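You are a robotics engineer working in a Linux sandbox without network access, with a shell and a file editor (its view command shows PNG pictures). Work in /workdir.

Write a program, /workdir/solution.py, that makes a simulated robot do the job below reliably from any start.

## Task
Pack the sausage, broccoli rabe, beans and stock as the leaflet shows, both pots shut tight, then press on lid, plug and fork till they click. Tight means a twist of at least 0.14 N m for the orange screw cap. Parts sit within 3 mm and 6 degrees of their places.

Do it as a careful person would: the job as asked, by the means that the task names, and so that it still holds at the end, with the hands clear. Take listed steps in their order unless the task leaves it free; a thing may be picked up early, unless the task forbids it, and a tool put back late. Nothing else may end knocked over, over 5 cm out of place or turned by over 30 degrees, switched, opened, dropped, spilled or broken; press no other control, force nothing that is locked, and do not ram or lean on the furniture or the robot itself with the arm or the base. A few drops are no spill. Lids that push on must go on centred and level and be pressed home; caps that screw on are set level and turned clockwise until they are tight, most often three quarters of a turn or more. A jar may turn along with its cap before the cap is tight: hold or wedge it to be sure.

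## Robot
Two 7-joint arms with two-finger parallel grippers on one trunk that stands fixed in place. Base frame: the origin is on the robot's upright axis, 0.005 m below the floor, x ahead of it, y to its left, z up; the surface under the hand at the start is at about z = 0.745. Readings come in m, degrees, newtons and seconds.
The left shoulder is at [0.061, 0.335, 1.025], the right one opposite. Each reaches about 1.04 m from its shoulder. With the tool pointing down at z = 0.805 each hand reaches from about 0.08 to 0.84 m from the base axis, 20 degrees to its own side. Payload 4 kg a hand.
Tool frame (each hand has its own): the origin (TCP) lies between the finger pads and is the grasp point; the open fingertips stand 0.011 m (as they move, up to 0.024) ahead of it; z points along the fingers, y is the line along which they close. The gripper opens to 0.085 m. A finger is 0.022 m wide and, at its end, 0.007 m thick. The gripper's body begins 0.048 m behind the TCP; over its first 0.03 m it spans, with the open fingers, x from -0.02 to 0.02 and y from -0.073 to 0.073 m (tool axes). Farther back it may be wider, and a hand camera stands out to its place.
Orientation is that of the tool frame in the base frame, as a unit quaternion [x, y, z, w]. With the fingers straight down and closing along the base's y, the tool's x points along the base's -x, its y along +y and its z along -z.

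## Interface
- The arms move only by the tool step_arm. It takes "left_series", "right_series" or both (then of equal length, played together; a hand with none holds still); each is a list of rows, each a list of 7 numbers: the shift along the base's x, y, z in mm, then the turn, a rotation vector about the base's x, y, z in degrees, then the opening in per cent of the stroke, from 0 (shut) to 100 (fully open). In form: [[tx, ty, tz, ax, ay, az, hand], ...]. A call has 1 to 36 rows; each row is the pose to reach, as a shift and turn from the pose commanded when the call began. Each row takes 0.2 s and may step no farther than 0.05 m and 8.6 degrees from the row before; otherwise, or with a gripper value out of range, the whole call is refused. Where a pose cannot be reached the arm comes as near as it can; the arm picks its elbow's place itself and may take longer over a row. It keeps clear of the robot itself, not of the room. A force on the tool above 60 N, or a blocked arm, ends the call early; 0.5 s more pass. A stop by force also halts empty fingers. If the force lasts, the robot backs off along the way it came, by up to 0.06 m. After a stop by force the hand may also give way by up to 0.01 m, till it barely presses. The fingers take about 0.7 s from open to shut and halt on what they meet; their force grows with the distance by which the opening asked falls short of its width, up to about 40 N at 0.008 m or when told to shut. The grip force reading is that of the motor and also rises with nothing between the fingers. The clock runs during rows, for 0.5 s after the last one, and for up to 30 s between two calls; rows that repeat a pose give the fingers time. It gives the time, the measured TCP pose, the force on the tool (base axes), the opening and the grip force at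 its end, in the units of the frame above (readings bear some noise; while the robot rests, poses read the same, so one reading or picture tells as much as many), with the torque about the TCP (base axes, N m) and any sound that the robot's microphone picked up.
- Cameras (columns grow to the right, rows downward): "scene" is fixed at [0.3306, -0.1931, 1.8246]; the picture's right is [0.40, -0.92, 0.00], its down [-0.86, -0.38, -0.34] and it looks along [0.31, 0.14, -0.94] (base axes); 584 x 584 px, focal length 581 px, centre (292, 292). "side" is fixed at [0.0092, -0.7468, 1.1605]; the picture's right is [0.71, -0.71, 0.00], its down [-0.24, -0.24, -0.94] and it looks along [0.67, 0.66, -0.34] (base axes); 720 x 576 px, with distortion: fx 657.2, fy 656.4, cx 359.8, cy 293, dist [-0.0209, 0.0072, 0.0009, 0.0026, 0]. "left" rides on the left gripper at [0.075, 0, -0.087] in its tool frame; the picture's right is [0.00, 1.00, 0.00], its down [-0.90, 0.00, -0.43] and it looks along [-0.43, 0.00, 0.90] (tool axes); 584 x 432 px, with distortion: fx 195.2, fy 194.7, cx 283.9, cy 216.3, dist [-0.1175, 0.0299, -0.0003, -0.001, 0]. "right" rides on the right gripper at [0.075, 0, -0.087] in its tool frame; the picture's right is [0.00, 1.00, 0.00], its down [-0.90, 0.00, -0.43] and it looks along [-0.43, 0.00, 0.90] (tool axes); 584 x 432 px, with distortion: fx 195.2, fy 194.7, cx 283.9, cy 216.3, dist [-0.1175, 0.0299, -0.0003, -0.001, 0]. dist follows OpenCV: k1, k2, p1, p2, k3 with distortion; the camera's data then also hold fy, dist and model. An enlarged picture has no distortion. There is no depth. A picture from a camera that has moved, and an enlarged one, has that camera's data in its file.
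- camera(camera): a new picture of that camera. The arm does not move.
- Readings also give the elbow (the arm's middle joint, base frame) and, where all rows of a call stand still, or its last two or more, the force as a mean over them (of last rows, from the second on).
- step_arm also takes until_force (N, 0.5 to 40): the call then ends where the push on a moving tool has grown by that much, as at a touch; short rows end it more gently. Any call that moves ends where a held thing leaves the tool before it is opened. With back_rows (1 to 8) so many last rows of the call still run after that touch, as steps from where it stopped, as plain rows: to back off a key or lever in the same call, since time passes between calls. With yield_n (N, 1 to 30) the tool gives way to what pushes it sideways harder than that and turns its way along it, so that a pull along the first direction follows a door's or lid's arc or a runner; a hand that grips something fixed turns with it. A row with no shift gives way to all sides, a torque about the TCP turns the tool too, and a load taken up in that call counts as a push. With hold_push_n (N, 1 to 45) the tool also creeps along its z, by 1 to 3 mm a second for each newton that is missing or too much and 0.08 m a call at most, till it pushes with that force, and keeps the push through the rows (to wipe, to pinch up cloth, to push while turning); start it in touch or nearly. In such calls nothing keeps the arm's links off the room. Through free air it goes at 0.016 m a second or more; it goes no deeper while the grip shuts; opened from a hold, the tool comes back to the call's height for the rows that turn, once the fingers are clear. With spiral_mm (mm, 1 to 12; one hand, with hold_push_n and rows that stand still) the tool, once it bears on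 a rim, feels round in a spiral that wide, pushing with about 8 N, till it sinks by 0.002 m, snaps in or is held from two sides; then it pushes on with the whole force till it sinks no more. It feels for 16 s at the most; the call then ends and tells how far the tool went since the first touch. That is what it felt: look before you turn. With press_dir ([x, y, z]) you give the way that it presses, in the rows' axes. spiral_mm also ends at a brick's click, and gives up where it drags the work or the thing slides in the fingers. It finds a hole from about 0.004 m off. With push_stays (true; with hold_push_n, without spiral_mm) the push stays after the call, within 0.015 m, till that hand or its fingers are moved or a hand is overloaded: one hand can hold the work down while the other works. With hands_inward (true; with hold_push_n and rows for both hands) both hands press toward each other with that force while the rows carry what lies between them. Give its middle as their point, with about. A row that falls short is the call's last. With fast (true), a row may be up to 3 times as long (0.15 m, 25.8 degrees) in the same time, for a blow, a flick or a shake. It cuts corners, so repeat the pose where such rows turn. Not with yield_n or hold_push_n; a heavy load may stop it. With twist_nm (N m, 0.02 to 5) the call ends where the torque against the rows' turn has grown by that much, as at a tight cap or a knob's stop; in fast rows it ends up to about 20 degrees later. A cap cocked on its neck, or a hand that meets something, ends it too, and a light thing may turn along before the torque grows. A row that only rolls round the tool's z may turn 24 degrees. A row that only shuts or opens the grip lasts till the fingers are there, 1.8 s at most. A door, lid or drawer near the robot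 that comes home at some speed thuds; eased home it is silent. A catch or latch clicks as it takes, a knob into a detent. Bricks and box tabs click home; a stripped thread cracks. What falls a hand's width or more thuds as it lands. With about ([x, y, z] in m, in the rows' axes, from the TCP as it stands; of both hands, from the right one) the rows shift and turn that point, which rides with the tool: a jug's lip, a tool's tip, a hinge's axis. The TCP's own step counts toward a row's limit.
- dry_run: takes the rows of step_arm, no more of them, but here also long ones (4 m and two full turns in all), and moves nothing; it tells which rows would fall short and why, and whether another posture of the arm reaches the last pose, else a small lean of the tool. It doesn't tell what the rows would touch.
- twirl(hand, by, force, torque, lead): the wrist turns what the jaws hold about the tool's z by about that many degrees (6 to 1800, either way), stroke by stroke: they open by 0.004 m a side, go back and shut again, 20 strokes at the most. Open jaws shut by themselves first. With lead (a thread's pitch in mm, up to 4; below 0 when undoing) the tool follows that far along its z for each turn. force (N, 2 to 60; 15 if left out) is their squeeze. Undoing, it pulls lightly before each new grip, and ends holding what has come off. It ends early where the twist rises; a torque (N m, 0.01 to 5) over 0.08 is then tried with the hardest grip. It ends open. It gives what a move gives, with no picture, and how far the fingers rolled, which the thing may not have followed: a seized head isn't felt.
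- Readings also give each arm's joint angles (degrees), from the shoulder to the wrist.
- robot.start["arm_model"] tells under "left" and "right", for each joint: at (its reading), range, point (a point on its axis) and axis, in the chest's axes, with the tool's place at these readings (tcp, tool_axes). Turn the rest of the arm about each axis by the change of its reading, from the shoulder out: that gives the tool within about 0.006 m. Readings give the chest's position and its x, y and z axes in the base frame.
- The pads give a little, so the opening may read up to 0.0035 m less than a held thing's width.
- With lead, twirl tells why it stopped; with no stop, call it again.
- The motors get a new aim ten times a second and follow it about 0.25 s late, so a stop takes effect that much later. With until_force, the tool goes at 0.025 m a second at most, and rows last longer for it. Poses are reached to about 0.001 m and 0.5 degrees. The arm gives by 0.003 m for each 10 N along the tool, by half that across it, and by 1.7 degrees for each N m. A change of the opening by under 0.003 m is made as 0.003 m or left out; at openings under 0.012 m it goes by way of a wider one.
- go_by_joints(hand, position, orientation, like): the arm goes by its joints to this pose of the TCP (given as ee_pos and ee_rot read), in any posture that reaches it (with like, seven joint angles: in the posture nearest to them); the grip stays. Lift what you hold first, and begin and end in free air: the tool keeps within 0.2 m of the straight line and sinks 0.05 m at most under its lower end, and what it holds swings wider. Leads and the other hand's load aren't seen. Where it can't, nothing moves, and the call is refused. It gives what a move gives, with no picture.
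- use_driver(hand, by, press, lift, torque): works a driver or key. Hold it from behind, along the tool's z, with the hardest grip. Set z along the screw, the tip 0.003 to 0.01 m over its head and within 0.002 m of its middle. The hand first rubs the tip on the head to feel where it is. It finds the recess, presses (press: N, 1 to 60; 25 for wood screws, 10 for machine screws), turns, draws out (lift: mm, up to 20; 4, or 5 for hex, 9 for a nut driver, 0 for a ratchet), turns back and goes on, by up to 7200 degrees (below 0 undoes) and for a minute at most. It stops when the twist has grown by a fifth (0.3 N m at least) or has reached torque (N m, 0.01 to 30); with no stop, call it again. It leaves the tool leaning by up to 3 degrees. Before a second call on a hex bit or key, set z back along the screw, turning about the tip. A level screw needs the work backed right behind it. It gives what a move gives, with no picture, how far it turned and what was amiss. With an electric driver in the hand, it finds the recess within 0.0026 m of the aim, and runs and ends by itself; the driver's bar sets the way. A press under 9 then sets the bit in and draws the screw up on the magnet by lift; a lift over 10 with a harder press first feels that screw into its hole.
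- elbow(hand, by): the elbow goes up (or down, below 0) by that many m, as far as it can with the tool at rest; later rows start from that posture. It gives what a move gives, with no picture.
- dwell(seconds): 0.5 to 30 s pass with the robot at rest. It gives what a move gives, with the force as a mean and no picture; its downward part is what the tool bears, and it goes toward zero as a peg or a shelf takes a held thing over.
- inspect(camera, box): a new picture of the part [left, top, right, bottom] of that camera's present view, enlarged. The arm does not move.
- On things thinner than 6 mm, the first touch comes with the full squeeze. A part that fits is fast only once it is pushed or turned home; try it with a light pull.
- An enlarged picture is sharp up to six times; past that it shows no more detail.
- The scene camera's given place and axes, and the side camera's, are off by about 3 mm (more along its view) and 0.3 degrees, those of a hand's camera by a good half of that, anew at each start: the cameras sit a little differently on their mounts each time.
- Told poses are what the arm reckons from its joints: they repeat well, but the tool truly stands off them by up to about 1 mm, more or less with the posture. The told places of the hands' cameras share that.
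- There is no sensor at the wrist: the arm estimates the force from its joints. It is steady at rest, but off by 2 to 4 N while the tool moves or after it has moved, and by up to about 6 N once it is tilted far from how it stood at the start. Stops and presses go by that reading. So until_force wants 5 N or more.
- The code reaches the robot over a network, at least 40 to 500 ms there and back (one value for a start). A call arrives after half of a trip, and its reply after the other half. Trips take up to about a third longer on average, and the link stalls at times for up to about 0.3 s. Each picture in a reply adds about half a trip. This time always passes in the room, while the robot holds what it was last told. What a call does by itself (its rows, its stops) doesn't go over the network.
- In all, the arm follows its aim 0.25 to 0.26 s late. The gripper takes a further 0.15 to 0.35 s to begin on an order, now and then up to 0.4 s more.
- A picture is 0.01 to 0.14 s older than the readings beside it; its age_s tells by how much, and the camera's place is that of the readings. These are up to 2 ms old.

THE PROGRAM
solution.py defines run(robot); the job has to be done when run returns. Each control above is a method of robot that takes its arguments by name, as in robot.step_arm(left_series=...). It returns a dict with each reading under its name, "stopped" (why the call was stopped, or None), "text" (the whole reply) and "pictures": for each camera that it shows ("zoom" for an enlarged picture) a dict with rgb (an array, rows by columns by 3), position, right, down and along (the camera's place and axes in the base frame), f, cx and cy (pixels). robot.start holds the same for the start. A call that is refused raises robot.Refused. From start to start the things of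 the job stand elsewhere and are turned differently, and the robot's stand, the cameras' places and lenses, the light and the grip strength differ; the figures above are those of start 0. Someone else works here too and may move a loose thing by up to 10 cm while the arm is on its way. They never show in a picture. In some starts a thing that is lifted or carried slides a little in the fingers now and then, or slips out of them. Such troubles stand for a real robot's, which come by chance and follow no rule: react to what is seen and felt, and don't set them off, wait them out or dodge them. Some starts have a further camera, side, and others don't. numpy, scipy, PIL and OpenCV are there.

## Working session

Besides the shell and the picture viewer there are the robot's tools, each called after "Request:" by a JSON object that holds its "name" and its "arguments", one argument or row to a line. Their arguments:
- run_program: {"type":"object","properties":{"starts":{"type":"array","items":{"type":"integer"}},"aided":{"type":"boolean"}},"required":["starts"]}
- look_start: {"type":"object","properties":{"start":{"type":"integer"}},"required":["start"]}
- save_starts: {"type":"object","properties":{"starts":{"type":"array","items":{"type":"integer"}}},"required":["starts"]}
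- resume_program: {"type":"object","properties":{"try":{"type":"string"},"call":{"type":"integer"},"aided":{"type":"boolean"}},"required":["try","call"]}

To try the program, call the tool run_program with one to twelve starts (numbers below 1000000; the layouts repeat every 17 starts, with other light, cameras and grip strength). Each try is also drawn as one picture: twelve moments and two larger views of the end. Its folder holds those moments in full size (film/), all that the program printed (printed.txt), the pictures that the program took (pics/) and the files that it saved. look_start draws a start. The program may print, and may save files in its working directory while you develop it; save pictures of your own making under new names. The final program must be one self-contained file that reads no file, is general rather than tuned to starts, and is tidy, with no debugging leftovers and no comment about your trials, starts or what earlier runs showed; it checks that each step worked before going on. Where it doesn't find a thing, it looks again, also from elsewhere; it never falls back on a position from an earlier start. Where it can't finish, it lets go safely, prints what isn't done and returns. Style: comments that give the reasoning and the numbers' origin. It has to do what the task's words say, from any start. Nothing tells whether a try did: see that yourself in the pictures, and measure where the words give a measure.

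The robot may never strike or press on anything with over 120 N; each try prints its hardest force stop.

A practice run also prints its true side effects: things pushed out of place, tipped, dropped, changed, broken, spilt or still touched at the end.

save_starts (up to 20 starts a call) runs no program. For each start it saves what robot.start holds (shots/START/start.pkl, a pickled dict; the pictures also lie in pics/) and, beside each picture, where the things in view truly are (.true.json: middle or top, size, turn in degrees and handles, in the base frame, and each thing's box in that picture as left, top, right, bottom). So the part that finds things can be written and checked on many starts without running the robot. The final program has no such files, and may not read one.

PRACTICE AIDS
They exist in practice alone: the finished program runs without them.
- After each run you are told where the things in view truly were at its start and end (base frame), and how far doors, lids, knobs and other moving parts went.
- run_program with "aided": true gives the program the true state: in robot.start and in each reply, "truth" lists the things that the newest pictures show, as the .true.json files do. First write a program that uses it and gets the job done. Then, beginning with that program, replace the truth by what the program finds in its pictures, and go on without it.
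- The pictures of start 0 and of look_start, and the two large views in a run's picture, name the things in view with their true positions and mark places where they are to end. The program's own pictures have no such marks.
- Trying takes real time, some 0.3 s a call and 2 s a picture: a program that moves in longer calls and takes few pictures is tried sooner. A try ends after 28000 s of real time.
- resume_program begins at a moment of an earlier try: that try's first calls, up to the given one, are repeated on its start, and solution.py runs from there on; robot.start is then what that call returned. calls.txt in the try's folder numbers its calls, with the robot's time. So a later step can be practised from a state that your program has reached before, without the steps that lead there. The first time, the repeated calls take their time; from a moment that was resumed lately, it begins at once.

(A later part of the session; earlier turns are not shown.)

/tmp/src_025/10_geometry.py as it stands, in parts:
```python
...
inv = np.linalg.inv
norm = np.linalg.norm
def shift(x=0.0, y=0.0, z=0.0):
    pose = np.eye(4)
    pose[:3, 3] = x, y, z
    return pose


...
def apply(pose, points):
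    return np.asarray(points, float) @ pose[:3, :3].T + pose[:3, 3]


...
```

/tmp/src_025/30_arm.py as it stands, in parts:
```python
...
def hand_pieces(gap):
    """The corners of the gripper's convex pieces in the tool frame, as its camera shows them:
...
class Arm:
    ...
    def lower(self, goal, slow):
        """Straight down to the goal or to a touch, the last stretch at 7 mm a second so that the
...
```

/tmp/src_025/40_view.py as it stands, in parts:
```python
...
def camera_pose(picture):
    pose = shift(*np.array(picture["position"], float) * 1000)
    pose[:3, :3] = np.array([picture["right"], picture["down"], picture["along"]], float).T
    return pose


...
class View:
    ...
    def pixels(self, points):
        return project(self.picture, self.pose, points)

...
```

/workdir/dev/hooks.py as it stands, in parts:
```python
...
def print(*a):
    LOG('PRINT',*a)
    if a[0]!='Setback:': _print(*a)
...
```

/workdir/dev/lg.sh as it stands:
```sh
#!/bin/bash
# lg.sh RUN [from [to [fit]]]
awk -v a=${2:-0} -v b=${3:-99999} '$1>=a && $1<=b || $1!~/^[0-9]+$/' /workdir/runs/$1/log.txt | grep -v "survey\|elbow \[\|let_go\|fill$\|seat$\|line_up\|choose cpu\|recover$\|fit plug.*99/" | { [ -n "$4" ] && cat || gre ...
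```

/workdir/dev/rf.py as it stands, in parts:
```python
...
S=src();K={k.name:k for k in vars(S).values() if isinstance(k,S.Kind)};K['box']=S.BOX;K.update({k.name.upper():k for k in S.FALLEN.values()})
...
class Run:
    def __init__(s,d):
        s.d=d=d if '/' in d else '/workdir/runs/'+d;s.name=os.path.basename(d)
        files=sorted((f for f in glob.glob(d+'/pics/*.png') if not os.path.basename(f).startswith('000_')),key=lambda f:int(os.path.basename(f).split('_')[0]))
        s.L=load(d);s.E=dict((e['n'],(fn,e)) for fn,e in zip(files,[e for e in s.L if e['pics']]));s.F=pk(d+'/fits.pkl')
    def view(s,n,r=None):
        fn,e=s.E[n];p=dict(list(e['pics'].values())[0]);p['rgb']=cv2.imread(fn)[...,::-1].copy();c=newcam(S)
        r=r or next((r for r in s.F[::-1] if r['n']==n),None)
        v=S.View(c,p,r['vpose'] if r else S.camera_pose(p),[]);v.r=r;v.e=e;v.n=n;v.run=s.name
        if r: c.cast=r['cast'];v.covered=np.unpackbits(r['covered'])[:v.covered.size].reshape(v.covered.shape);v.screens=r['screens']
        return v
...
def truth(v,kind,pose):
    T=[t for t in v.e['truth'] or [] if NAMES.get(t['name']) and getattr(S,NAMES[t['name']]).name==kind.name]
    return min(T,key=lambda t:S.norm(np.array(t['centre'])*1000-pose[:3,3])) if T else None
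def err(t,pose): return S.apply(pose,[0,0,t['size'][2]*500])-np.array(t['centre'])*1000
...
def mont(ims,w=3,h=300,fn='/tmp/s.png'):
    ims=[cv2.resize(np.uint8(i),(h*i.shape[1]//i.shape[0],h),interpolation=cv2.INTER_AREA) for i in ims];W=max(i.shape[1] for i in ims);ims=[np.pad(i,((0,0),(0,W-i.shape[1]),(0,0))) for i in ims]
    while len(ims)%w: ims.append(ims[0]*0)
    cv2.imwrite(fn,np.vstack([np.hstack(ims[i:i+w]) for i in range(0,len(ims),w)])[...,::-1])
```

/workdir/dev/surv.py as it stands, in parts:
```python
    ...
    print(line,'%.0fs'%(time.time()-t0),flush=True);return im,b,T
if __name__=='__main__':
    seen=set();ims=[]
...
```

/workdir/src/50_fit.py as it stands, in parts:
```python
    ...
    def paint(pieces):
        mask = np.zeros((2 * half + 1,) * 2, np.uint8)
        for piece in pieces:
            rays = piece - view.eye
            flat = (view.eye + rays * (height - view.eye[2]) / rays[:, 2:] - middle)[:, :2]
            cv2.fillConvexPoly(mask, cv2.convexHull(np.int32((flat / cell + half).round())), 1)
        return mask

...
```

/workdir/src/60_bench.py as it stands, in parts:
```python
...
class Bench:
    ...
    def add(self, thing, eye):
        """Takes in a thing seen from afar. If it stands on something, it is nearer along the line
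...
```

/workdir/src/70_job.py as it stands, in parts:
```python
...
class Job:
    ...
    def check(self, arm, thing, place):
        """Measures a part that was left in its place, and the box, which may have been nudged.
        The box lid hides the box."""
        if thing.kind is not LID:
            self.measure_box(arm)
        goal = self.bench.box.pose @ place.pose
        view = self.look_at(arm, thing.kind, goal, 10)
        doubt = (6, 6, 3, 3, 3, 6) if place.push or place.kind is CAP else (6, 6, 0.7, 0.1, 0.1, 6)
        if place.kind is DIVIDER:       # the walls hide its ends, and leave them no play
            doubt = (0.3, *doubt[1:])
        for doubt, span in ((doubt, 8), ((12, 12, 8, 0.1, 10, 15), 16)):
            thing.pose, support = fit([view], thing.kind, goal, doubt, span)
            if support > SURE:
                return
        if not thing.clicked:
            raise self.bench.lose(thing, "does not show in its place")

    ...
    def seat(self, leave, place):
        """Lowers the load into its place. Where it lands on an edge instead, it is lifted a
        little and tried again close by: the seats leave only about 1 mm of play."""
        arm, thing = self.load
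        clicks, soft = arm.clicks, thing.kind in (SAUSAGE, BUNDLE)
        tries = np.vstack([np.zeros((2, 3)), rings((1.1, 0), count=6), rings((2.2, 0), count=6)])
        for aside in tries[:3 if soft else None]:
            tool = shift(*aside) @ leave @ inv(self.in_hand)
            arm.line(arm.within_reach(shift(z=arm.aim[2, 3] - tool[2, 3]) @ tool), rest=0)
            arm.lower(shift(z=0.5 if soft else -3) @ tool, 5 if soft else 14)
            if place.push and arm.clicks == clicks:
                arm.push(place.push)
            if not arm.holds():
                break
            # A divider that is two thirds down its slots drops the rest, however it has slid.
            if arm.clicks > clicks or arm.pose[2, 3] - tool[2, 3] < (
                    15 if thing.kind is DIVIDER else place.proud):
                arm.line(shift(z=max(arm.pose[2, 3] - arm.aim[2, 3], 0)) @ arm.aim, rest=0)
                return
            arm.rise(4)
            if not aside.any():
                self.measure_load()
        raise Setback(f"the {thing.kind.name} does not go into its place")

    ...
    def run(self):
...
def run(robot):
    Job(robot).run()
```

Request:
{"name": "run_program", "arguments": {
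  "starts": [0,3,6,10,14,9,2,13],
  "aided": true
}}

```text
start 0: the program ran to its end; ended at 852 s after 485 calls; force stops 0; side effects: none; picture: runs/026_start0/film.png
truly, at the start (base frame, m): supper box middle [0.692, -0.08, 0.773], turned -100.0 degrees; divider middle [0.549, 0.041, 0.773], turned -12.0 degrees; divider middle [0.588, 0.033, 0.773], turned -12.0 degrees; browned sausage middle [0.505, -0.4, 0.758], turned 122.0 degrees; broccoli rabe bundle middle [0.789, -0.318, 0.763], turned -110.0 degrees; browned sausage middle [0.48, -0.261, 0.758], turned -158.0 degrees; broccoli rabe bundle middle [0.576, -0.307, 0.771], turned -67.0 degrees; browned sausage middle [0.76, -0.256, 0.77], turned 173.0 degrees; broccoli rabe bundle middle [0.764, -0.436, 0.764], turned 152.0 degrees; white bean pot middle [0.534, -0.101, 0.763], turned -109.0 degrees; chicken stock pot middle [0.49, -0.181, 0.767], turned -43.0 degrees; green pot lid middle [0.497, -0.307, 0.753], turned -100.0 degrees; orange screw cap middle [0.45, -0.377, 0.753], turned -98.0 degrees; box lid middle [0.778, 0.177, 0.762], turned -10.0 degrees; vent plug middle [0.489, 0.036, 0.755], turned -122.0 degrees; travel fork middle [0.555, 0.33, 0.752], turned -86.0 degrees
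truly, at the end (base frame, m): supper box middle [0.693, -0.081, 0.773], turned -100.0 degrees; divider middle [0.576, 0.042, 0.769], turned -12.0 degrees; divider middle [0.59, 0.028, 0.773], turned -12.0 degrees; browned sausage middle [0.653, -0.001, 0.762], turned -100.0 degrees; broccoli rabe bundle middle [0.741, -0.109, 0.763], turned -76.0 degrees; browned sausage middle [0.76, -0.02, 0.762], turned -100.0 degrees; broccoli rabe bundle middle [0.641, -0.067, 0.763], turned 101.0 degrees; browned sausage middle [0.705, -0.011, 0.762], turned -100.0 degrees; broccoli rabe bundle middle [0.69, -0.098, 0.763], turned -153.0 degrees; white bean pot middle [0.635, -0.111, 0.774], turned -89.0 degrees; chicken stock pot middle [0.636, -0.162, 0.771], turned -19.0 degrees; green pot lid middle [0.497, -0.307, 0.753], turned -100.0 degrees; orange screw cap middle [0.45, -0.377, 0.753], turned -98.0 degrees; box lid middle [0.778, 0.177, 0.762], turned -10.0 degrees; vent plug middle [0.489, 0.036, 0.755], turned -122.0 degrees; travel fork middle [0.555, 0.33, 0.752], turned -86.0 degrees
Not done: bean pot, green lid, orange cap, box lid, plug, fork

start 3: the program ran to its end; ended at 1677 s after 1158 calls; force stops 0; side effects: none; picture: runs/026_start3/film.png
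truly, at the start (base frame, m): supper box middle [0.607, 0.002, 0.773], turned -94.0 degrees; divider middle [0.419, 0.044, 0.773], turned -9.0 degrees; divider middle [0.459, 0.038, 0.773], turned -9.0 degrees; browned sausage middle [0.405, -0.342, 0.758], turned 127.0 degrees; broccoli rabe bundle middle [0.406, -0.199, 0.763], turned 54.0 degrees; browned sausage middle [0.545, -0.193, 0.77], turned 150.0 degrees; broccoli rabe bundle middle [0.707, -0.29, 0.759], turned -146.0 degrees; browned sausage middle [0.627, -0.255, 0.77], turned -90.0 degrees; broccoli rabe bundle middle [0.485, -0.291, 0.771], turned -90.0 degrees; white bean pot middle [0.35, -0.102, 0.763], turned 7.0 degrees; chicken stock pot middle [0.458, -0.101, 0.767], turned 158.0 degrees; green pot lid middle [0.361, -0.183, 0.753], turned -110.0 degrees; orange screw cap middle [0.391, -0.382, 0.753], turned -115.0 degrees; box lid middle [0.557, 0.281, 0.762], turned 89.0 degrees; vent plug middle [0.38, 0.38, 0.755], turned 131.0 degrees; travel fork middle [0.387, 0.281, 0.752], turned 80.0 degrees
truly, at the end (base frame, m): supper box middle [0.606, 0.002, 0.773], turned -94.0 degrees; divider middle [0.603, -0.051, 0.772], turned -94.0 degrees; divider middle [0.492, 0.013, 0.747], turned 171.0 degrees; browned sausage middle [0.611, 0.071, 0.762], turned -94.0 degrees; broccoli rabe bundle middle [0.605, -0.018, 0.763], turned 107.0 degrees; browned sausage middle [0.57, -0.141, 0.758], turned 177.0 degrees; broccoli rabe bundle middle [0.66, -0.021, 0.763], turned -105.0 degrees; browned sausage middle [0.627, -0.255, 0.77], turned -90.0 degrees; broccoli rabe bundle middle [0.551, -0.014, 0.763], turned -62.0 degrees; white bean pot middle [0.641, -0.089, 0.767], turned 84.0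 degrees; chicken stock pot middle [0.559, -0.084, 0.771], turned 163.0 degrees; green pot lid middle [0.431, -0.204, 0.753], turned -92.0 degrees; orange screw cap middle [0.506, -0.352, 0.765], turned 47.0 degrees; box lid middle [0.606, 0.002, 0.81], turned -94.0 degrees; vent plug middle [0.656, 0.069, 0.812], turned 108.0 degrees; travel fork middle [0.553, -0.004, 0.812], turned -94.0 degrees

start 6: the program ran to its end; ended at 1686 s after 1142 calls; force stops 0; side effects: none; picture: runs/026_start6/film.png
truly, at the start (base frame, m): supper box middle [0.573, 0.218, 0.77], turned -70.0 degrees; divider middle [0.37, 0.197, 0.77], turned 15.0 degrees; divider middle [0.408, 0.207, 0.77], turned 15.0 degrees; browned sausage middle [0.518, -0.197, 0.754], turned 125.0 degrees; broccoli rabe bundle middle [0.488, -0.121, 0.756], turned 151.0 degrees; browned sausage middle [0.58, -0.108, 0.766], turned -118.0 degrees; broccoli rabe bundle middle [0.388, -0.079, 0.756], turned 11.0 degrees; browned sausage middle [0.766, -0.066, 0.754], turned -103.0 degrees; broccoli rabe bundle middle [0.615, -0.195, 0.768], turned 19.0 degrees; white bean pot middle [0.448, 0.076, 0.76], turned 174.0 degrees; chicken stock pot middle [0.386, 0.003, 0.764], turned -76.0 degrees; green pot lid middle [0.375, -0.161, 0.749], turned 60.0 degrees; orange screw cap middle [0.476, -0.22, 0.749], turned -78.0 degrees; box lid middle [0.45, 0.481, 0.759], turned 18.0 degrees; vent plug middle [0.286, 0.243, 0.751], turned 115.0 degrees; travel fork middle [0.272, 0.409, 0.748], turned 105.0 degrees
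truly, at the end (base frame, m): supper box middle [0.574, 0.217, 0.77], turned -70.0 degrees; divider middle [0.396, 0.204, 0.766], turned 13.0 degrees; divider middle [0.412, 0.209, 0.77], turned 13.0 degrees; browned sausage middle [0.518, -0.197, 0.754], turned 125.0 degrees; broccoli rabe bundle middle [0.529, 0.181, 0.76], turned 171.0 degrees; browned sausage middle [0.58, -0.108, 0.766], turned -118.0 degrees; broccoli rabe bundle middle [0.581, 0.199, 0.76], turned 31.0 degrees; browned sausage middle [0.766, -0.066, 0.754], turned -103.0 degrees; broccoli rabe bundle middle [0.631, 0.217, 0.76], turned 41.0 degrees; white bean pot middle [0.642, 0.146, 0.764], turned 166.0 degrees; chicken stock pot middle [0.564, 0.119, 0.768], turned -113.0 degrees; green pot lid middle [0.642, 0.145, 0.789], turned -106.0 degrees; orange screw cap middle [0.564, 0.119, 0.787], turned 128.0 degrees; box lid middle [0.574, 0.217, 0.807], turned -70.0 degrees; vent plug middle [0.592, 0.299, 0.808], turned 140.0 degrees; travel fork middle [0.29, 0.4, 0.751], turned 25.0 degrees

start 10: the program ran to its end; ended at 2175 s after 1425 calls; force stops 0; side effects: none; picture: runs/026_start10/film.png
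truly, at the start (base frame, m): supper box middle [0.772, 0.005, 0.77], turned 86.0 degrees; divider middle [0.568, 0.111, 0.77], turned -23.0 degrees; divider middle [0.604, 0.096, 0.77], turned -23.0 degrees; browned sausage middle [0.477, -0.151, 0.755], turned -122.0 degrees; broccoli rabe bundle middle [0.618, -0.28, 0.768], turned 156.0 degrees; browned sausage middle [0.695, -0.229, 0.767], turned -105.0 degrees; broccoli rabe bundle middle [0.727, -0.331, 0.768], turned 43.0 degrees; browned sausage middle [0.788, -0.247, 0.767], turned 71.0 degrees; broccoli rabe bundle middle [0.746, -0.403, 0.761], turned 69.0 degrees; white bean pot middle [0.577, -0.063, 0.76], turned -153.0 degrees; chicken stock pot middle [0.458, -0.258, 0.764], turned 64.0 degrees; green pot lid middle [0.5, -0.018, 0.75], turned 68.0 degrees; orange screw cap middle [0.549, -0.233, 0.75], turned -102.0 degrees; box lid middle [0.87, 0.272, 0.759], turned -14.0 degrees; vent plug middle [0.495, 0.07, 0.752], turned -127.0 degrees; travel fork middle [0.663, 0.333, 0.749], turned 147.0 degrees
truly, at the end (base frame, m): supper box middle [0.795, 0.035, 0.77], turned 89.0 degrees; divider middle [0.799, 0.097, 0.757], turned -46.0 degrees; divider middle [0.603, 0.096, 0.77], turned -23.0 degrees; browned sausage middle [0.738, -0.039, 0.759], turned -91.0 degrees; broccoli rabe bundle middle [0.793, 0.051, 0.76], turned 161.0 degrees; browned sausage middle [0.796, -0.032, 0.759], turned -91.0 degrees; broccoli rabe bundle middle [0.727, -0.33, 0.768], turned 43.0 degrees; browned sausage middle [0.849, -0.036, 0.759], turned 89.0 degrees; broccoli rabe bundle middle [0.746, -0.403, 0.761], turned 69.0 degrees; white bean pot middle [0.599, -0.053, 0.76], turned -158.0 degrees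; chicken stock pot middle [0.458, -0.258, 0.764], turned 64.0 degrees; green pot lid middle [0.5, -0.018, 0.75], turned 68.0 degrees; orange screw cap middle [0.549, -0.233, 0.75], turned -102.0 degrees; box lid middle [0.87, 0.272, 0.759], turned -14.0 degrees; vent plug middle [0.495, 0.07, 0.752], turned -127.0 degrees; travel fork middle [0.663, 0.333, 0.749], turned 147.0 degrees
Not done: bean pot, stock pot, green lid, orange cap, box lid, plug, fork

start 14: the program ran to its end; ended at 1552 s after 802 calls; force stops 0; side effects: none; picture: runs/026_start14/film.png
truly, at the start (base frame, m): supper box middle [0.741, -0.133, 0.767], turned -115.0 degrees; divider middle [0.563, -0.035, 0.767], turned -13.0 degrees; divider middle [0.602, -0.044, 0.767], turned -13.0 degrees; browned sausage middle [0.784, -0.409, 0.76], turned -14.0 degrees; broccoli rabe bundle middle [0.517, -0.426, 0.753], turned -146.0 degrees; browned sausage middle [0.515, -0.332, 0.752], turned 124.0 degrees; broccoli rabe bundle middle [0.413, -0.46, 0.753], turned 112.0 degrees; browned sausage middle [0.669, -0.49, 0.764], turned 18.0 degrees; broccoli rabe bundle middle [0.792, -0.539, 0.753], turned -44.0 degrees; white bean pot middle [0.544, -0.208, 0.757], turned -17.0 degrees; chicken stock pot middle [0.489, -0.137, 0.761], turned 166.0 degrees; green pot lid middle [0.496, -0.379, 0.747], turned -103.0 degrees; orange screw cap middle [0.413, -0.414, 0.747], turned -57.0 degrees; box lid middle [0.783, 0.149, 0.756], turned -10.0 degrees; vent plug middle [0.516, -0.014, 0.749], turned -17.0 degrees; travel fork middle [0.626, 0.277, 0.746], turned -118.0 degrees
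truly, at the end (base frame, m): supper box middle [0.738, -0.137, 0.767], turned -119.0 degrees; divider middle [0.712, -0.183, 0.766], turned -119.0 degrees; divider middle [0.631, -0.084, 0.741], turned 153.0 degrees; browned sausage middle [0.821, -0.103, 0.756], turned 61.0 degrees; broccoli rabe bundle middle [0.682, -0.127, 0.757], turned -88.0 degrees; browned sausage middle [0.772, -0.076, 0.756], turned -119.0 degrees; broccoli rabe bundle middle [0.729, -0.154, 0.757], turned -161.0 degrees; browned sausage middle [0.725, -0.05, 0.756], turned 61.0 degrees; broccoli rabe bundle middle [0.777, -0.18, 0.757], turned -17.0 degrees; white bean pot middle [0.73, -0.234, 0.761], turned -5.0 degrees; chicken stock pot middle [0.658, -0.195, 0.765], turned 43.0 degrees; green pot lid middle [0.73, -0.234, 0.777], turned -59.0 degrees; orange screw cap middle [0.658, -0.195, 0.784], turned -138.0 degrees; box lid middle [0.738, -0.137, 0.805], turned -119.0 degrees; vent plug middle [0.774, -0.097, 0.808], turned -69.0 degrees; travel fork middle [0.688, -0.121, 0.806], turned -119.0 degrees

start 9: the program ran to its end; ended at 1800 s after 1077 calls; force stops 0; side effects: sb plug on the floor; picture: runs/026_start9/film.png
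truly, at the start (base frame, m): supper box middle [0.579, 0.136, 0.763], turned -85.0 degrees; divider middle [0.36, 0.184, 0.763], turned 1.0 degrees; divider middle [0.4, 0.184, 0.763], turned 1.0 degrees; browned sausage middle [0.499, -0.127, 0.76], turned -117.0 degrees; broccoli rabe bundle middle [0.371, -0.101, 0.749], turned 158.0 degrees; browned sausage middle [0.599, -0.264, 0.755], turned -91.0 degrees; broccoli rabe bundle middle [0.412, -0.258, 0.749], turned 111.0 degrees; browned sausage middle [0.746, -0.191, 0.748], turned 59.0 degrees; broccoli rabe bundle middle [0.677, -0.054, 0.761], turned -66.0 degrees; white bean pot middle [0.421, 0.041, 0.753], turned 4.0 degrees; chicken stock pot middle [0.323, 0.022, 0.757], turned -16.0 degrees; green pot lid middle [0.396, -0.144, 0.743], turned 146.0 degrees; orange screw cap middle [0.354, -0.048, 0.743], turned 139.0 degrees; box lid middle [0.542, 0.4, 0.752], turned 8.0 degrees; vent plug middle [0.313, 0.152, 0.745], turned 24.0 degrees; travel fork middle [0.338, 0.416, 0.742], turned -76.0 degrees
truly, at the end (base frame, m): supper box middle [0.58, 0.131, 0.763], turned -84.0 degrees; divider middle [0.579, 0.146, 0.762], turned 96.0 degrees; divider middle [0.587, 0.079, 0.762], turned 96.0 degrees; browned sausage middle [0.573, 0.2, 0.752], turned -84.0 degrees; broccoli rabe bundle middle [0.583, 0.112, 0.753], turned 168.0 degrees; browned sausage middle [0.519, 0.194, 0.752], turned -84.0 degrees; broccoli rabe bundle middle [0.529, 0.107, 0.753], turned 144.0 degrees; browned sausage middle [0.627, 0.206, 0.752], turned 96.0 degrees; broccoli rabe bundle middle [0.637, 0.117, 0.753], turned -43.0 degrees; white bean pot middle [0.63, 0.046, 0.757], turned -18.0 degrees; chicken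 stock pot middle [0.549, 0.038, 0.761], turned -9.0 degrees; green pot lid middle [0.629, 0.047, 0.783], turned 83.0 degrees; orange screw cap middle [0.407, -0.098, 0.743], turned -138.0 degrees; box lid middle [0.58, 0.131, 0.8], turned -84.0 degrees; vent plug middle [0.374, 0.278, 0.004], turned -46.0 degrees; travel fork middle [0.53, 0.116, 0.802], turned -84.0 degrees

start 2: the program ran to its end; ended at 1632 s after 793 calls; force stops 0; side effects: sb rabe2 on the floor; picture: runs/026_start2/film.png
truly, at the start (base frame, m): supper box middle [0.558, 0.132, 0.769], turned -83.0 degrees; divider middle [0.369, 0.15, 0.769], turned 17.0 degrees; divider middle [0.407, 0.161, 0.769], turned 17.0 degrees; browned sausage middle [0.57, -0.097, 0.766], turned -71.0 degrees; broccoli rabe bundle middle [0.626, -0.215, 0.767], turned 145.0 degrees; browned sausage middle [0.651, -0.059, 0.766], turned 103.0 degrees; broccoli rabe bundle middle [0.407, -0.286, 0.755], turned 139.0 degrees; browned sausage middle [0.755, -0.106, 0.762], turned 31.0 degrees; broccoli rabe bundle middle [0.471, -0.078, 0.755], turned 6.0 degrees; white bean pot middle [0.343, -0.072, 0.759], turned 155.0 degrees; chicken stock pot middle [0.418, 0.008, 0.763], turned -87.0 degrees; green pot lid middle [0.406, -0.159, 0.749], turned -113.0 degrees; orange screw cap middle [0.433, -0.241, 0.749], turned -65.0 degrees; box lid middle [0.498, 0.385, 0.758], turned 14.0 degrees; vent plug middle [0.321, 0.323, 0.751], turned -130.0 degrees; travel fork middle [0.284, 0.416, 0.748], turned 116.0 degrees
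truly, at the end (base frame, m): supper box middle [0.559, 0.131, 0.769], turned -83.0 degrees; divider middle [0.557, 0.146, 0.768], turned 97.0 degrees; divider middle [0.565, 0.079, 0.768], turned 97.0 degrees; browned sausage middle [0.55, 0.2, 0.758], turned -84.0 degrees; broccoli rabe bundle middle [0.561, 0.113, 0.759], turned -179.0 degrees; browned sausage middle [0.497, 0.194, 0.758], turned 97.0 degrees; broccoli rabe bundle middle [0.508, 0.106, 0.759], turned 160.0 degrees; browned sausage middle [0.605, 0.208, 0.758], turned 96.0 degrees; broccoli rabe bundle middle [0.978, -0.571, 0.021], turned -124.0 degrees; white bean pot middle [0.609, 0.047, 0.763], turned 138.0 degrees; chicken stock pot middle [0.426, -0.023, 0.763], turned 148.0 degrees; green pot lid middle [0.406, -0.159, 0.749], turned -113.0 degrees; orange screw cap middle [0.433, -0.241, 0.749], turned -65.0 degrees; box lid middle [0.498, 0.385, 0.758], turned 14.0 degrees; vent plug middle [0.321, 0.323, 0.751], turned -130.0 degrees; travel fork middle [0.284, 0.416, 0.748], turned 116.0 degrees
Not done: stock pot, green lid, orange cap, box lid, plug, fork

start 13: the program ran to its end; ended at 1887 s after 1004 calls; force stops 0; side effects: none; picture: runs/026_start13/film.png
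truly, at the start (base frame, m): supper box middle [0.725, 0.134, 0.76], turned -79.0 degrees; divider middle [0.538, 0.122, 0.76], turned 13.0 degrees; divider middle [0.577, 0.131, 0.76], turned 13.0 degrees; browned sausage middle [0.643, -0.294, 0.751], turned 29.0 degrees; broccoli rabe bundle middle [0.547, -0.314, 0.746], turned -139.0 degrees; browned sausage middle [0.807, -0.281, 0.751], turned 113.0 degrees; broccoli rabe bundle middle [0.81, -0.192, 0.758], turned 102.0 degrees; browned sausage middle [0.622, -0.093, 0.754], turned -142.0 degrees; broccoli rabe bundle middle [0.898, -0.124, 0.746], turned -57.0 degrees; white bean pot middle [0.502, -0.012, 0.75], turned 51.0 degrees; chicken stock pot middle [0.525, -0.101, 0.754], turned 72.0 degrees; green pot lid middle [0.553, -0.196, 0.739], turned -161.0 degrees; orange screw cap middle [0.584, -0.005, 0.739], turned 14.0 degrees; box lid middle [0.637, 0.356, 0.749], turned 11.0 degrees; vent plug middle [0.454, 0.418, 0.742], turned 30.0 degrees; travel fork middle [0.553, 0.499, 0.738], turned -157.0 degrees
truly, at the end (base frame, m): supper box middle [0.726, 0.133, 0.76], turned -79.0 degrees; divider middle [0.723, 0.147, 0.759], turned 101.0 degrees; divider middle [0.736, 0.08, 0.759], turned 101.0 degrees; browned sausage middle [0.659, 0.19, 0.748], turned 101.0 degrees; broccoli rabe bundle middle [0.729, 0.114, 0.75], turned -165.0 degrees; browned sausage middle [0.766, 0.21, 0.748], turned -79.0 degrees; broccoli rabe bundle middle [0.783, 0.126, 0.75], turned 160.0 degrees; browned sausage middle [0.712, 0.2, 0.748], turned 101.0 degrees; broccoli rabe bundle middle [0.677, 0.103, 0.75], turned -116.0 degrees; white bean pot middle [0.781, 0.053, 0.754], turned -174.0 degrees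; chicken stock pot middle [0.701, 0.037, 0.758], turned 38.0 degrees; green pot lid middle [0.781, 0.053, 0.769], turned -167.0 degrees; orange screw cap middle [0.701, 0.037, 0.777], turned -127.0 degrees; box lid middle [0.726, 0.133, 0.797], turned -79.0 degrees; vent plug middle [0.756, 0.21, 0.799], turned 8.0 degrees; travel fork middle [0.675, 0.115, 0.802], turned -79.0 degrees
```

```bash
cd /workdir/dev && python sum.py 026 | sed 's/does not show in its place/notshown/g; s/does not go into its place/nogo/g; s/a soft thud/thud/g' | cut -c1-1500
```

```text
0 (L0) div/r2 [112 DROP 6] E:div(z3 e3 t1/6) E:DIV(z23 e0 t39/39) DRAG E:div(z3 e2 t5/6) DRAG E:DIV(z31 e11 t39/39) DRAG [202 fingertips can't get on top of div]++ [216 SKIP]... E:bro(z1 e4 t0/32) bro/r7 > bro/r1 [441 DROP 9] E:bro(z13 e2 t0/180). bro/r11 >.. sto/r1 [620 DROP 7] E:sto(z-1 e1 t0/0). bea/r2 [700 DROP 8] E:BEA(z-15 e623 t83/88) DRAG [723 nogrip bean pot] E:BEA(z-15 e623 t84/88) DRAG [747 nogrip bean pot] E:BEA(z-15 e623 t83/88) DRAG [772 nogrip bean pot] [797 bean pot lost]+ E:BEA(z-16 e704 t86/88) DRAG [841 nogrip bean pot] [841 SKIP] NOTDONE [852 JUDGE 16 div div sausa[-1.8, 1.3, 0.5] y0 t0 brocc[-23.5, 0.4, -0.0] y0 t180 bea gre ora box plu for]
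2 (L2) div/l1=0.0 div/l1 [156 DROP 4] E:div(z4 e0 t0/0). E:sau(z12 e1 t0/0).. sau/r15 [378 DROP 19] E:sau(z13 e0 t5/171). bro/l0 [473 DROP 9] E:bro(z4 e6 t0/94) bro/r6 [540 jaws missed bro] E:bro(z4 e5 t0/102) bro/r5 [605 jaws missed bro] E:bro(z4 e5 t0/102) bro/r5 (671 left the) [672 jaws missed bro] E:bro(z4 e5 t0/102) bro/r5 (738 left the) [740 jaws missed bro] [763 bro lost] k bro/r1 (787 thud) [809 bro has been moved] k E:bro(z12 e1 t0/0). k k. [959 SKIP] sto/l0 [996 DROP 4] E:STO(z0 e1 t91/90) bea/l1 [1066 DROP 5] E:bea(z1 e1 t0/0) bea/l1 [1126 SLIP 6] E:bea(z1 e1 t0/0). DRAG E:STO(z1 e5 t78/90) DRAG E:STO(z-0 e2 t91/90) DRAG E:STO(z-0 e12 t91/90) STO/r14 > (1389 reach) (1391 reach) [1391 right arm falls short] > E:STO(z0 e3 t85/90) STO/l19 [1478 stock pot has been moved] E:STO(z-0 e12 t91/90) STO/r15 > sto/l0 [1621 jaws missed stock pot] [1621 SKIP] NOTDONE [1632 JUDGE 16 bro sto gre ora box plu for]
3 (L3) div/r1=0.1 div/l2 [150 DROP 7] E:DIV(z-0 e2 t90/90) DRAG [178 fingertips can't get on top of div]++ [193 SKIP] [240 sau lost]+ E:sau(z28 e898 t58/0) sau/r5 [300 DROP 9] E:sau(z0 e0 t0/0). DRAG [361 nogrip sau] E:sau(z66 e629 t52/0) sau/l8 [412 blocked sau] [433 sau lost]+ E:sau(z31 e626 t57/0) DRAG [477 nogrip sau] [477 SKIP] bro/r1 [532 DROP 6] E:bro(z12 e1 t0/0).. bro/r3 [630 DROP 7] E:bro(z0 e1 t0/0). sto/r0 [702 DROP 5] E:sto(z-1 e1 t0/0). bea/r1 [775 DROP 9] E:bea(z0 e1 t0/0) bea/r1 [819 SLIP 5] E:bea(z0 e1 t0/0). ora/r1 [895 SLIP 18] E:ora(z16 e5 t5/180) gre/r1 [934 DROP 10] E:gre(z3 e3 t24/180) ora/r2 [966 orange cap lost] E:ora(z11 e2 t0/180) ora/r5 [1048 orange cap nogo] > ora/r3 [1135 orange cap nogo] > ora/r3 [1219 orange cap nogo] > ora/r3 [1305 orange cap nogo] > ora/r3 [1391 orange cap nogo] [1391 SKIP] > box/l3 [1433 DROP 15] E:box(z27 e2 t18/18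).. for/l3 (1552 thud) [1553 DROP 10] E:for(z-0 e2 t0/180). p p p p [1677 JUDGE 16 div sau sau gre ora fork[-0.5, -0.5, -0.2] y0 t180]
6 (L6) div/l1 [96 DROP 6] E:DIV(z23 e2 t44/39) [129 div lost]+ k DRAG [200 nogrip div] k E:DIV(z21 e2 t46/39) DRAG [229 nogrip div] k E:DIV(z20 e2 t46/39) DRAG [258 nogrip div] [258 SKIP] [280 sau lost]+ [404 SKIP] bro/l0 [428 DROP 7] E:bro(z0 e2 t0/0).... bea/l1 [607 DROP 5] E:bea(z-0 e0 t0/0). gre/l1 [682 DROP 14] E:gre(z14 e6 t37/163). gre/l1 [905 green lid nogo] > gre/l1 [1041 green lid nogo] > gre/l2 [1082 row 1 steps farther than a row can; nothing moved] E:gre(z10 e3 t20/162) gre/l4=0.6 p p p p. p p* plu/l2 [1287 DROP 14] E:plu(z61 e1 t28/29). for/l8 [1376 DROP 6] [1394 fork lost]+ k SWEEP k [1461 fork lost] k SWEEP k [1518 fork lost] k SWEEP k k k k k [1602 fork lost] k SWEEP k k k k k [1680 fork lost] [1680 SKIP] [1686 JUDGE 16 div div sau sau sau green[1.9, -0.3, 9.5] y0 t180 for]
9 (L9) div/l1=0.1. sau/l5 [167 DROP 8] E:sau(z12 e1 t0/135). sau/r8=2.0. sau/r12 [361 DROP 16] E:sau(z4 e1 t0/45)... bro/r9 >... ora/l0 [653 DROP 7] E:ora(z2 e1 t43/0) gre/l1 [710 DROP 4] E:gre(z4 e3 t23/180) gre/r6 [742 blocked green lid] E:gre(z4 e3 t23/180) gre/r6 (778 left the) [784 jaws missed green lid] E:gre(z4 e6 t24/180). p p p p ora/r13 > ora/l0 [951 DROP 5] E:ora(z6 e5 t26/180) ora/l0 [1053 orange cap nogo] > E:ora(z-0 e2 t0/180) ora/l0 [1161 orange cap nogo] [1161 SKIP] > box/l1 [1193 DROP 7] E:box(z-0 e1 t0/0). plu/l0 (1263 thud) (1265 thud, thud) [1265 DROP 5] [1288 plug lost]+ k SWEEP k k k k k k k k k k [1421 plug nowhere] k SWEEP k k k k k k k k k k [1532 plug nowhere] k SWEEP k k k k k k k k k k [1643 plug nowhere] k SWEEP k k k k k k k k k k [1754 plug nowhere] [1754 SKIP]. [1800 JUDGE 16 green[-0.1, -0.1, 10.5] y0 t180 ora plu]
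10 (L10) div/l6 [111 DROP 14] E:DIV(z55 e1 t84/86) E:div(z-1 e8 t14/2) div/r8 [223 div nogo] > E:DIV(z14 e1 t88/91) DIV/l48 [285 jaws missed div] E:DIV(z13 e1 t89/91) DIV/l50 [332 jaws missed div] E:DIV(z13 e1 t87/90) DIV/l51 [380 jaws missed div] E:DIV(z13 e0 t87/90) DIV/l51 [427 jaws missed div] E:DIV(z13 e1 t87/90) DIV/l52 [476 jaws missed div] E:DIV(z13 e1 t87/90) DIV/l52 [523 jaws missed div] [523 SKIP] E:sau(z12 e2 t0/0) sau/r10 [568 DROP 7] E:sau(z-0 e1 t0/0). sau/r14 [650 DROP 5] E:sau(z12 e1 t0/0) sau/r13 [712 box lost] > E:sau(z12 e1 t0/0) sau/r13 [785 box lost] > E:sau(z12 e1 t0/0) sau/r13 [860 box lost] > E:sau(z12 e2 t0/0).. E:bro(z1 e5 t0/31) bro/r10 [1011 DROP 17] E:bro(z19 e1 t0/20) bro/l11 [1075 jaws missed bro] E:bro(z20 e0 t0/36) bro/l11 [1138 jaws missed bro] E:bro(z20 e1 t0/42) bro/l11 [1202 jaws missed bro] E:bro(z21 e2 t0/53) bro/l10 [1264 jaws missed bro] E:bro(z21 e4 t0/56) bro/l9 [1327 jaws missed bro] E:bro(z16 e4 t0/59) bro/l12 [1407 bro nogo] > bro/l10=4.2 bro/l15=1.0 [1502 SKIP] bea/l4 [1522 DROP 7] E:bea(z0 e1 t0/0) bea/l6 [1563 bean pot has been moved] E:bea(z0 e1 t0/0) bea/l4 [1668 bean pot nogo] > bea/l5 [1763 bean pot nogo] > bea/l5 [1860 bean pot nogo] > bea/l5 [1958 bean pot nogo] > bea/l5 [2056 bean pot nogo] > bea/l5 [2152 bean pot nogo] [2152 SKIP] > NOTDONE [2174 JUDGE 16 divid[9.5, -2.8, -12.0] y45 t90 div sausa[-5.1, 1.5, 0.5] y0 t0 brocc[-2.8, 2.3, -0.0] y0 t0 sausa[3.0, -2.3, 0.5] y0 t0 bro bro bea sto gre ora box plu for]
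13 (L13) div/l3=0.0. sau/l11 [198 DROP 6] E:sau(z0 e1 t0/180) E:sau(z8 e1 t13/14). sau/r13 >. sau/r21 > [422 SLIP 5] E:sau(z9 e2 t14/14) sau/r21 >. E:bro(z11 e1 t0/0) bro/l7 (621 left the) [622 DROP 15] (631 reach) E:bro(z0 e1 t0/0). bro/r16 [754 DROP 4] E:bro(z11 e1 t0/0). bro/r15 > [871 DROP 13] E:bro(z5 e1 t0/180). sto/l3 [952 DROP 4] E:sto(z-1 e1 t0/0). bea/l6 [1047 DROP 9] E:BEA(z-1 e2 t88/88) BEA/l16 >. ora/l2 [1188 DROP 8] E:ora(z52 e0 t27/11) ora/l16 >.. box/l3 [1443 DROP 4] E:box(z-0 e1 t0/0).. for/l3 [1597 DROP 14] E:for(z2 e2 t3/90). p p p p [1695 fork has not clicked] [1711 fork notshown] E:for(z60 e3 t0/90) p p p p [1776 fork has not clicked] [1794 fork notshown] E:for(z64 e1 t4/90) p p p p [1859 fork has not clicked] [1877 fork notshown] [1877 SKIP] [1886 JUDGE 16 sausa[2.1, 0.1, -0.5] y0 t0 brocc[1.2, 0.1, -0.0] y0 t180 fork[-2.1, -1.5, 2.8] y0 t90]
14 (L14) div/r3=0.0 div/r5 [152 DROP 4] E:DIV(z4 e2 t101/97) DRAG [177 nogrip div] E:DIV(z4 e2 t103/97) DRAG [201 nogrip div] E:DIV(z5 e3 t103/97) DRAG [225 nogrip div] E:DIV(z4 e2 t102/97) DRAG [249 nogrip div] E:DIV(z4 e2 t102/97) DRAG [273 nogrip div] E:DIV(z3 e2 t101/97) DRAG [298 nogrip div] E:DIV(z5 e3 t101/97) DRAG [321 nogrip div] [321 SKIP] sau/r9 [341 sau has been moved] E:sau(z12 e0 t0/0)... E:bro(z0 e1 t0/0)... sto/r1 [623 DROP 7] E:sto(z-1 e0 t0/0)... gre/r2 [840 DROP 9] E:gre(z12 e1 t0/0). box/l27 > [953 DROP 18] E:box(z55 e1 t0/0) box/l22 > box/r6 ? E:box(z54 e1 t0/0). p p* plu/r6 [1148 DROP 14] E:PLU(z61 e1 t99/99) PLU/r29 [1214 jaws missed plug] E:PLU(z60 e1 t99/98) PLU/r29 [1280 jaws missed plug] E:PLU(z61 e1 t99/99) PLU/r29 [1349 jaws missed plug] E:PLU(z60 e1 t99/99) PLU/r28 [1416 jaws missed plug] E:PLU(z60 e1 t99/99) PLU/r28 [1482 jaws missed plug] [1482 SKIP]. [1552 JUDGE 16 div plu]
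```

```bash
cd /workdir/dev && grep -n "survey ->" ../runs/026_start6/log.txt | sed 's/ yaw[^)]*//g; s/[(),]//g' | tr -d "'" | sed 's/\.[0-9]//g' | cut -c1-420 | head -3; ./lg.sh 026_start6 96 125 fit | grep "rate sau" | head -8; ./lg.sh 026_start6 1060 1083 | tail -5
```

```text
53:   57   survey -> box [0 0 0] leaflet  box lid [0 0 0] rack  divider [1 0 0] divider [0 0 0] board  green lid [1 1 1] orange cap [1 2 1] plug [1 0 1] broccoli rabe [1 1 0] broccoli rabe [0 1 0] broccoli rabe [1 2 0] sausage [0 1 1] sausage [0 2 1] sausage [0 1 1] stock pot [0 1 0] bean pot [0 1 0] fork [1 0 1] wooden ring 
90:  104   survey -> box [0 0 0] leaflet  box lid [0 0 0] rack  board  green lid [1 1 1] orange cap [1 2 1] plug [1 0 1] broccoli rabe [1 1 0] broccoli rabe [0 1 0] broccoli rabe [1 2 0] sausage [0 1 1] sausage [0 2 1] stock pot [0 1 0] bean pot [0 1 0] fork [1 0 1] wooden ring  divider [-4 1 -21] divider [29 269 -4] sausage [0 1 1]
206:  135   survey -> box [0 0 0] leaflet  box lid [0 0 0] rack  board  green lid [1 1 1] orange cap [1 2 1] plug [1 0 1] broccoli rabe [1 1 0] broccoli rabe [0 1 0] broccoli rabe [1 2 0] sausage [0 1 1] sausage [0 2 1] stock pot [0 1 0] bean pot [0 1 0] fork [1 0 1] wooden ring  divider [1 0 0] divider [3 2 -4] sausage [0 1 1]
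 104 fit rate sausage #88 like 0.54 sup 0.95 score 0.77 err [5.8 1.0 -10.9] tilt 0/0
 104 fit rate sausage #89 like 0.44 sup 0.43 score 0.41 err [-184.1 725.6 -10.9] yaw -50 tilt 0/0
 104 fit rate sausage #90 like 0.42 sup 0.42 score 0.39 err [242.6 -111.5 1.1] yaw -65 tilt 0/0
 104 fit rate sausage #91 like 0.28 sup 0.42 score 0.26 err [-121.9 738.7 -10.9] yaw -50 tilt 0/0
 1064 pick ===== green lid left cost 2.09 [-27.3 650.8 774.5 -14.6 -12.2 -20.2] [-17.4 609.8 794.9 0 0 -22.9]
 1082 lower -> True [-0.5 0.3 -0.2 0.1 0.2 0.1] F [-1.5 -1.8 2.1] gap 81.6
 1082 REFUSED step_arm row 1 steps farther than a row can; nothing moved
 1082 PRINT Setback: row 1 steps farther than a row can; nothing moved
```

```bash
cd /workdir/dev && cat > exam.py <<'EOF'
"""exam.py PREFIX KIND [max]: pairs of views taken by examine"""
from rf import *
def pairs(pat,name):
    for d in sorted(glob.glob('/workdir/runs/'+pat+'*')):
        if not os.path.exists(d+'/fits.pkl'): continue
        R=Run(d)
        for n in sorted({r['n'] for r in R.F if r['kind'].lower().startswith(name) and r['tag']=='examine'}):
            r=[r for r in R.F if r['n']==n][-1];v=R.view(n,r);m=max(k for k in R.E if k<n)
            fn,e=R.E[m];p=list(e['pics'].values())[0];u=R.view(m,dict(r,vpose=S.camera_pose(p)@S.inv(S.camera_pose(v.picture))@v.pose))
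            side=e['args']['camera'];rd=e['reading'];T=S.shift(*np.array(rd[side+'_ee_pos'])*1000);T[:3,:3]=S.Rotation.from_quat(rd[side+'_ee_rot']).as_matrix()
            u.covered=cv2.dilate(u.paint([S.apply(T,x) for x in S.hand_pieces(85)]),np.ones((5,5),np.uint8))
            v.t=truth(v,K[r['kind'].lower().split('/')[0]],r['pose'])
            if v.t and S.norm(err(v.t,r['pose'])[:2])<70: yield u,v
if __name__=='__main__':
    ims=[];seen=set()
    for name in sys.argv[2].split(','):
      for u,v in pairs(sys.argv[1],name):
        key=(v.run,name,v.t['tilt']//10)
        if key in seen: continue
        seen.add(key);c=v.pixels(np.array([v.t['centre']])*1000)[0];h=max(v.t['size'])*750*v.picture['f']/S.norm(v.eye-np.array(v.t['centre'])*1000)
        im=cv2.resize(cv2.getRectSubPix(v.picture['rgb'],(int(2*h),)*2,tuple(map(float,c))),(200,200));cv2.putText(im,'%s #%d t%d'%(v.run[9:],v.n,v.t['tilt']),(2,14),0,.5,(255,255,0),1);ims.append(im)
    mont(ims,6,200)
EOF
python exam.py 026 gre,ora,bro,for
```

```text
(no output)
```

View /tmp/s.png

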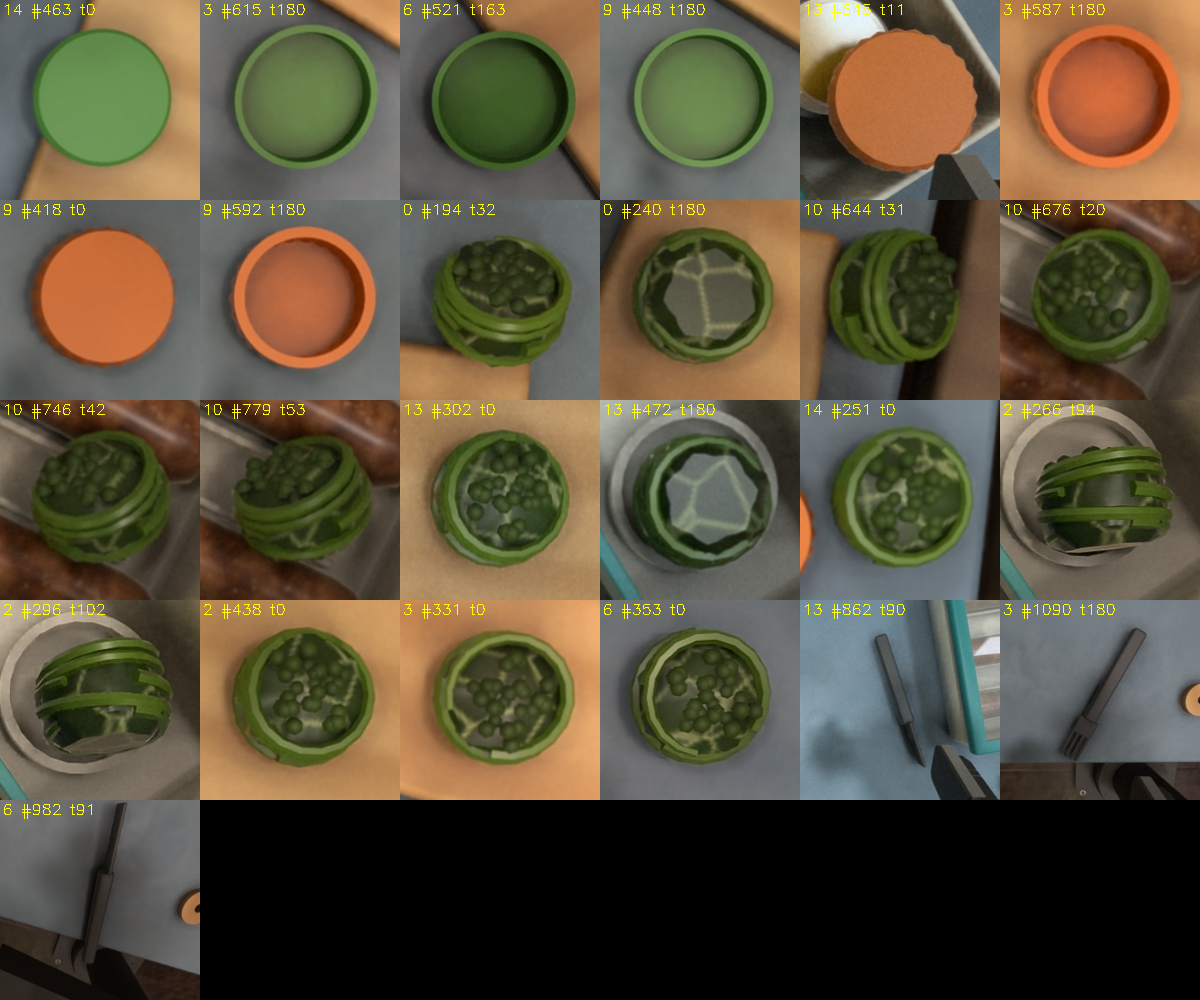

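```bash
cd /workdir/dev && ./lg.sh 026_start6 258 281 fit | head -8; grep "survey ->" ../runs/026_start6/log.txt | sed -n 4,8p | grep -o "'sausage', '[^]]*\]" | tr '\n' ' '; echo; ./lg.sh 026_start14 1185 1215 | tail -8;  ./lg.sh 026_start10 255 286 | tail -6; ./lg.sh 026_start2 1600 1622 | tail -5
```

```text
 258 fit divider #211 1 span 8 sup 0.22 d [-0.2 0 0 0 0 1.4] err [-6.3 2.7 -0.4] tilt 0/39
 258 fit divider #211 2 span 16 sup 0.31 d [-7.6 -3.2 -7.4 -1.4 5.1 0] err [-11.9 0 -7.9] tilt 5/39
 258 fit divider #211 2 span 16 sup 0.25 d [-2.0 -2.2 -0.7 -1.5 1.4 3.5] err [-8.4 0.9 -1.3] yaw 5 tilt 26/39
 258 fit divider #211 2 span 16 sup 0.22 d [-0.7 -3.2 1.9 2.5 2.4 -4.2] err [-6.9 -1.6 0.9] yaw -5 tilt 28/39
 258 fit divider #211 2 span 16 sup 0.35 d [6.3 2.5 6.6 1.2 -0.1 15.1] err [-4.4 3.2 6.5] yaw 15 tilt 49/39
 258 fit divider #211 2 span 16 sup 0.22 d [3.5 -8.3 11.3 -12.8 1.1 -5.1] err [-3.9 -2.2 14.3] yaw -8 tilt 38/39
 258 fit divider #211 1 span 8 sup 0.14 d [-0.4 -0.3 0 0 0 1.4] err [-1.8 0 17.6] tilt 0/39
 258 fit divider #211 2 span 16 sup 0.3 d [-11.9 -2.3 -14.0 -6.3 7.4 -0.4] err [-10.7 0.2 3.3] tilt 10/39
'sausage', '[0.3, 1.8, 1.1] 'sausage', '[0.3, 2.1, 1.1] 'sausage', '[0.8, 1.6, 1.0] 'sausage', '[0.3, 1.8, 1.1] 'sausage', '[0.3, 2.1, 1.1] 'sausage', '[0.8, 1.6, 1.0] 'sausage', '[0.3, 1.8, 1.1] 'sausage', '[0.3, 2.1, 1.1] 'sausage', '[0.8, 1.6, 1.0] 'sausage', '[0.3, 1.8, 1.1] 'sausage', '[0.3, 2.1, 1.1] 'sausage', '[0.8, 1.6, 1.0] 'sausage', '[0.3, 1.8, 1.1] 'sausage', '[0.3, 2.1, 1.1] 'sausage', '[0.8, 1.6, 1.0] 
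 1191 pick ===== PLUG right cost 29.14 [17.9 733.8 827.4 13.0 -43.1 16.8] [-4.9 565.3 780.7 -53.2 -9.0 99.6]
 1209 lower -> True [0.6 0 0.1 -0.1 0.1 -0.1] F [1.0 0.1 -1.3] gap 42.0
 1211 lower -> True [0.1 0.1 -0.1 -0.1 0.1 -0.2] F [1.8 0.5 -2.2] gap 42.0
 1214 PRINT Setback: the jaws missed the plug
 262 examine -> DIVIDER z 13.6 err [0.6 0.5 0.6] yaw -40 tilt 88/91
 262 pick ===== DIVIDER left cost 48.25 [-22.3 792.2 781.8 -6.0 -20.3 -21.1] [-28.1 654.5 910.0 -27.5 -39.8 36.4]
 274 lower -> True [-0.2 0 -0.6 -0.1 0.1 0.1] F [0.7 1.5 -1.3] gap 72.5
 276 lower -> True [0 -0.4 0.2 -0.2 0 0.1] F [1.2 2.2 -2.1] gap 72.5
 285 PRINT Setback: the jaws missed the divider
 1610 lower -> True [0.3 -0.1 -0.1 0.4 -0.1 -0.2] F [0.7 -2.4 -0.5] gap 60.8
 1612 lower -> True [0 0 0.6 0.2 -0.1 -0.4] F [1.2 -0.9 0] gap 60.8
 1621 PRINT Setback: the jaws missed the stock pot
 1621 PRINT SKIP
```

```bash
cd /workdir/dev && ./lg.sh 026_start6 259 281 fit | grep -v "span 16" | head -6; cat > gaps.py <<'EOF'
from rf import *
R=Run(sys.argv[1]);a,b=map(float,sys.argv[2:4])
print([(e['n'],round(list(e['args'].values())[0][-1][6]*.85,1),round(e['reading'][s+'_finger_gap']*1000,1),e['reading'][s+'_gripper_force']) if e['name']=='step_arm' else (e['n'],e['name']) for e in R.L if a<=e['reading']['time_s']<=b for s in [list(e['args'])[0].split('_')[0]]])
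EOF
python gaps.py 026_start14 1209 1214;python gaps.py 026_start10 274 285;python gaps.py 026_start2 1610 1621
```

```text
 280 fit sausage #219 1 span 8 sup 0.16 d [-0.4 -0.1 0 0 0 2.0] err [-6.6 -1.5 -10.9] yaw -36 tilt 0/0
 280 fit sausage #219 1 span 8 sup 0.23 d [1.2 -1.0 0 0 0 4.6] err [-9.0 7.6 7.1] yaw -9 tilt 0/0
 280 fit sausage #219 1 span 8 sup 0.27 d [-0.7 -2.2 -0.1 0 0 6.3] err [-13.0 10.4 25.0] yaw -8 tilt 0/0
 280 fit sausage #219 1 span 8 sup 0.48 d [-2.1 -3.8 -0.2 0 0 1.8] err [-12.3 2.8 44.9] tilt 0/0
 280 PRINT Setback: the sausage is not where it was seen
[(635, 42.0, 42.0, 0.1), (636, 'inspect'), (637, 42.0, 42.0, 0.0), (638, 0.0, 20.8, 33.1), (639, 0.0, 20.8, 33.0)]
[(186, 72.0, 72.5, 0.0), (187, 'inspect'), (188, 72.0, 72.5, 0.0), (189, 30.0, 30.3, 0.1), (190, 52.0, 52.5, 0.2), (191, 28.8, 29.2, 0.5), (192, 52.0, 52.5, 0.1), (193, 27.6, 27.8, 0.3)]
[(783, 61.0, 60.8, 0.0), (784, 29.0, 28.9, 0.0), (785, 41.0, 40.8, 0.1), (786, 27.8, 28.1, 0.0), (787, 41.0, 40.8, 0.1), (788, 26.6, 26.7, 0.0)]
```

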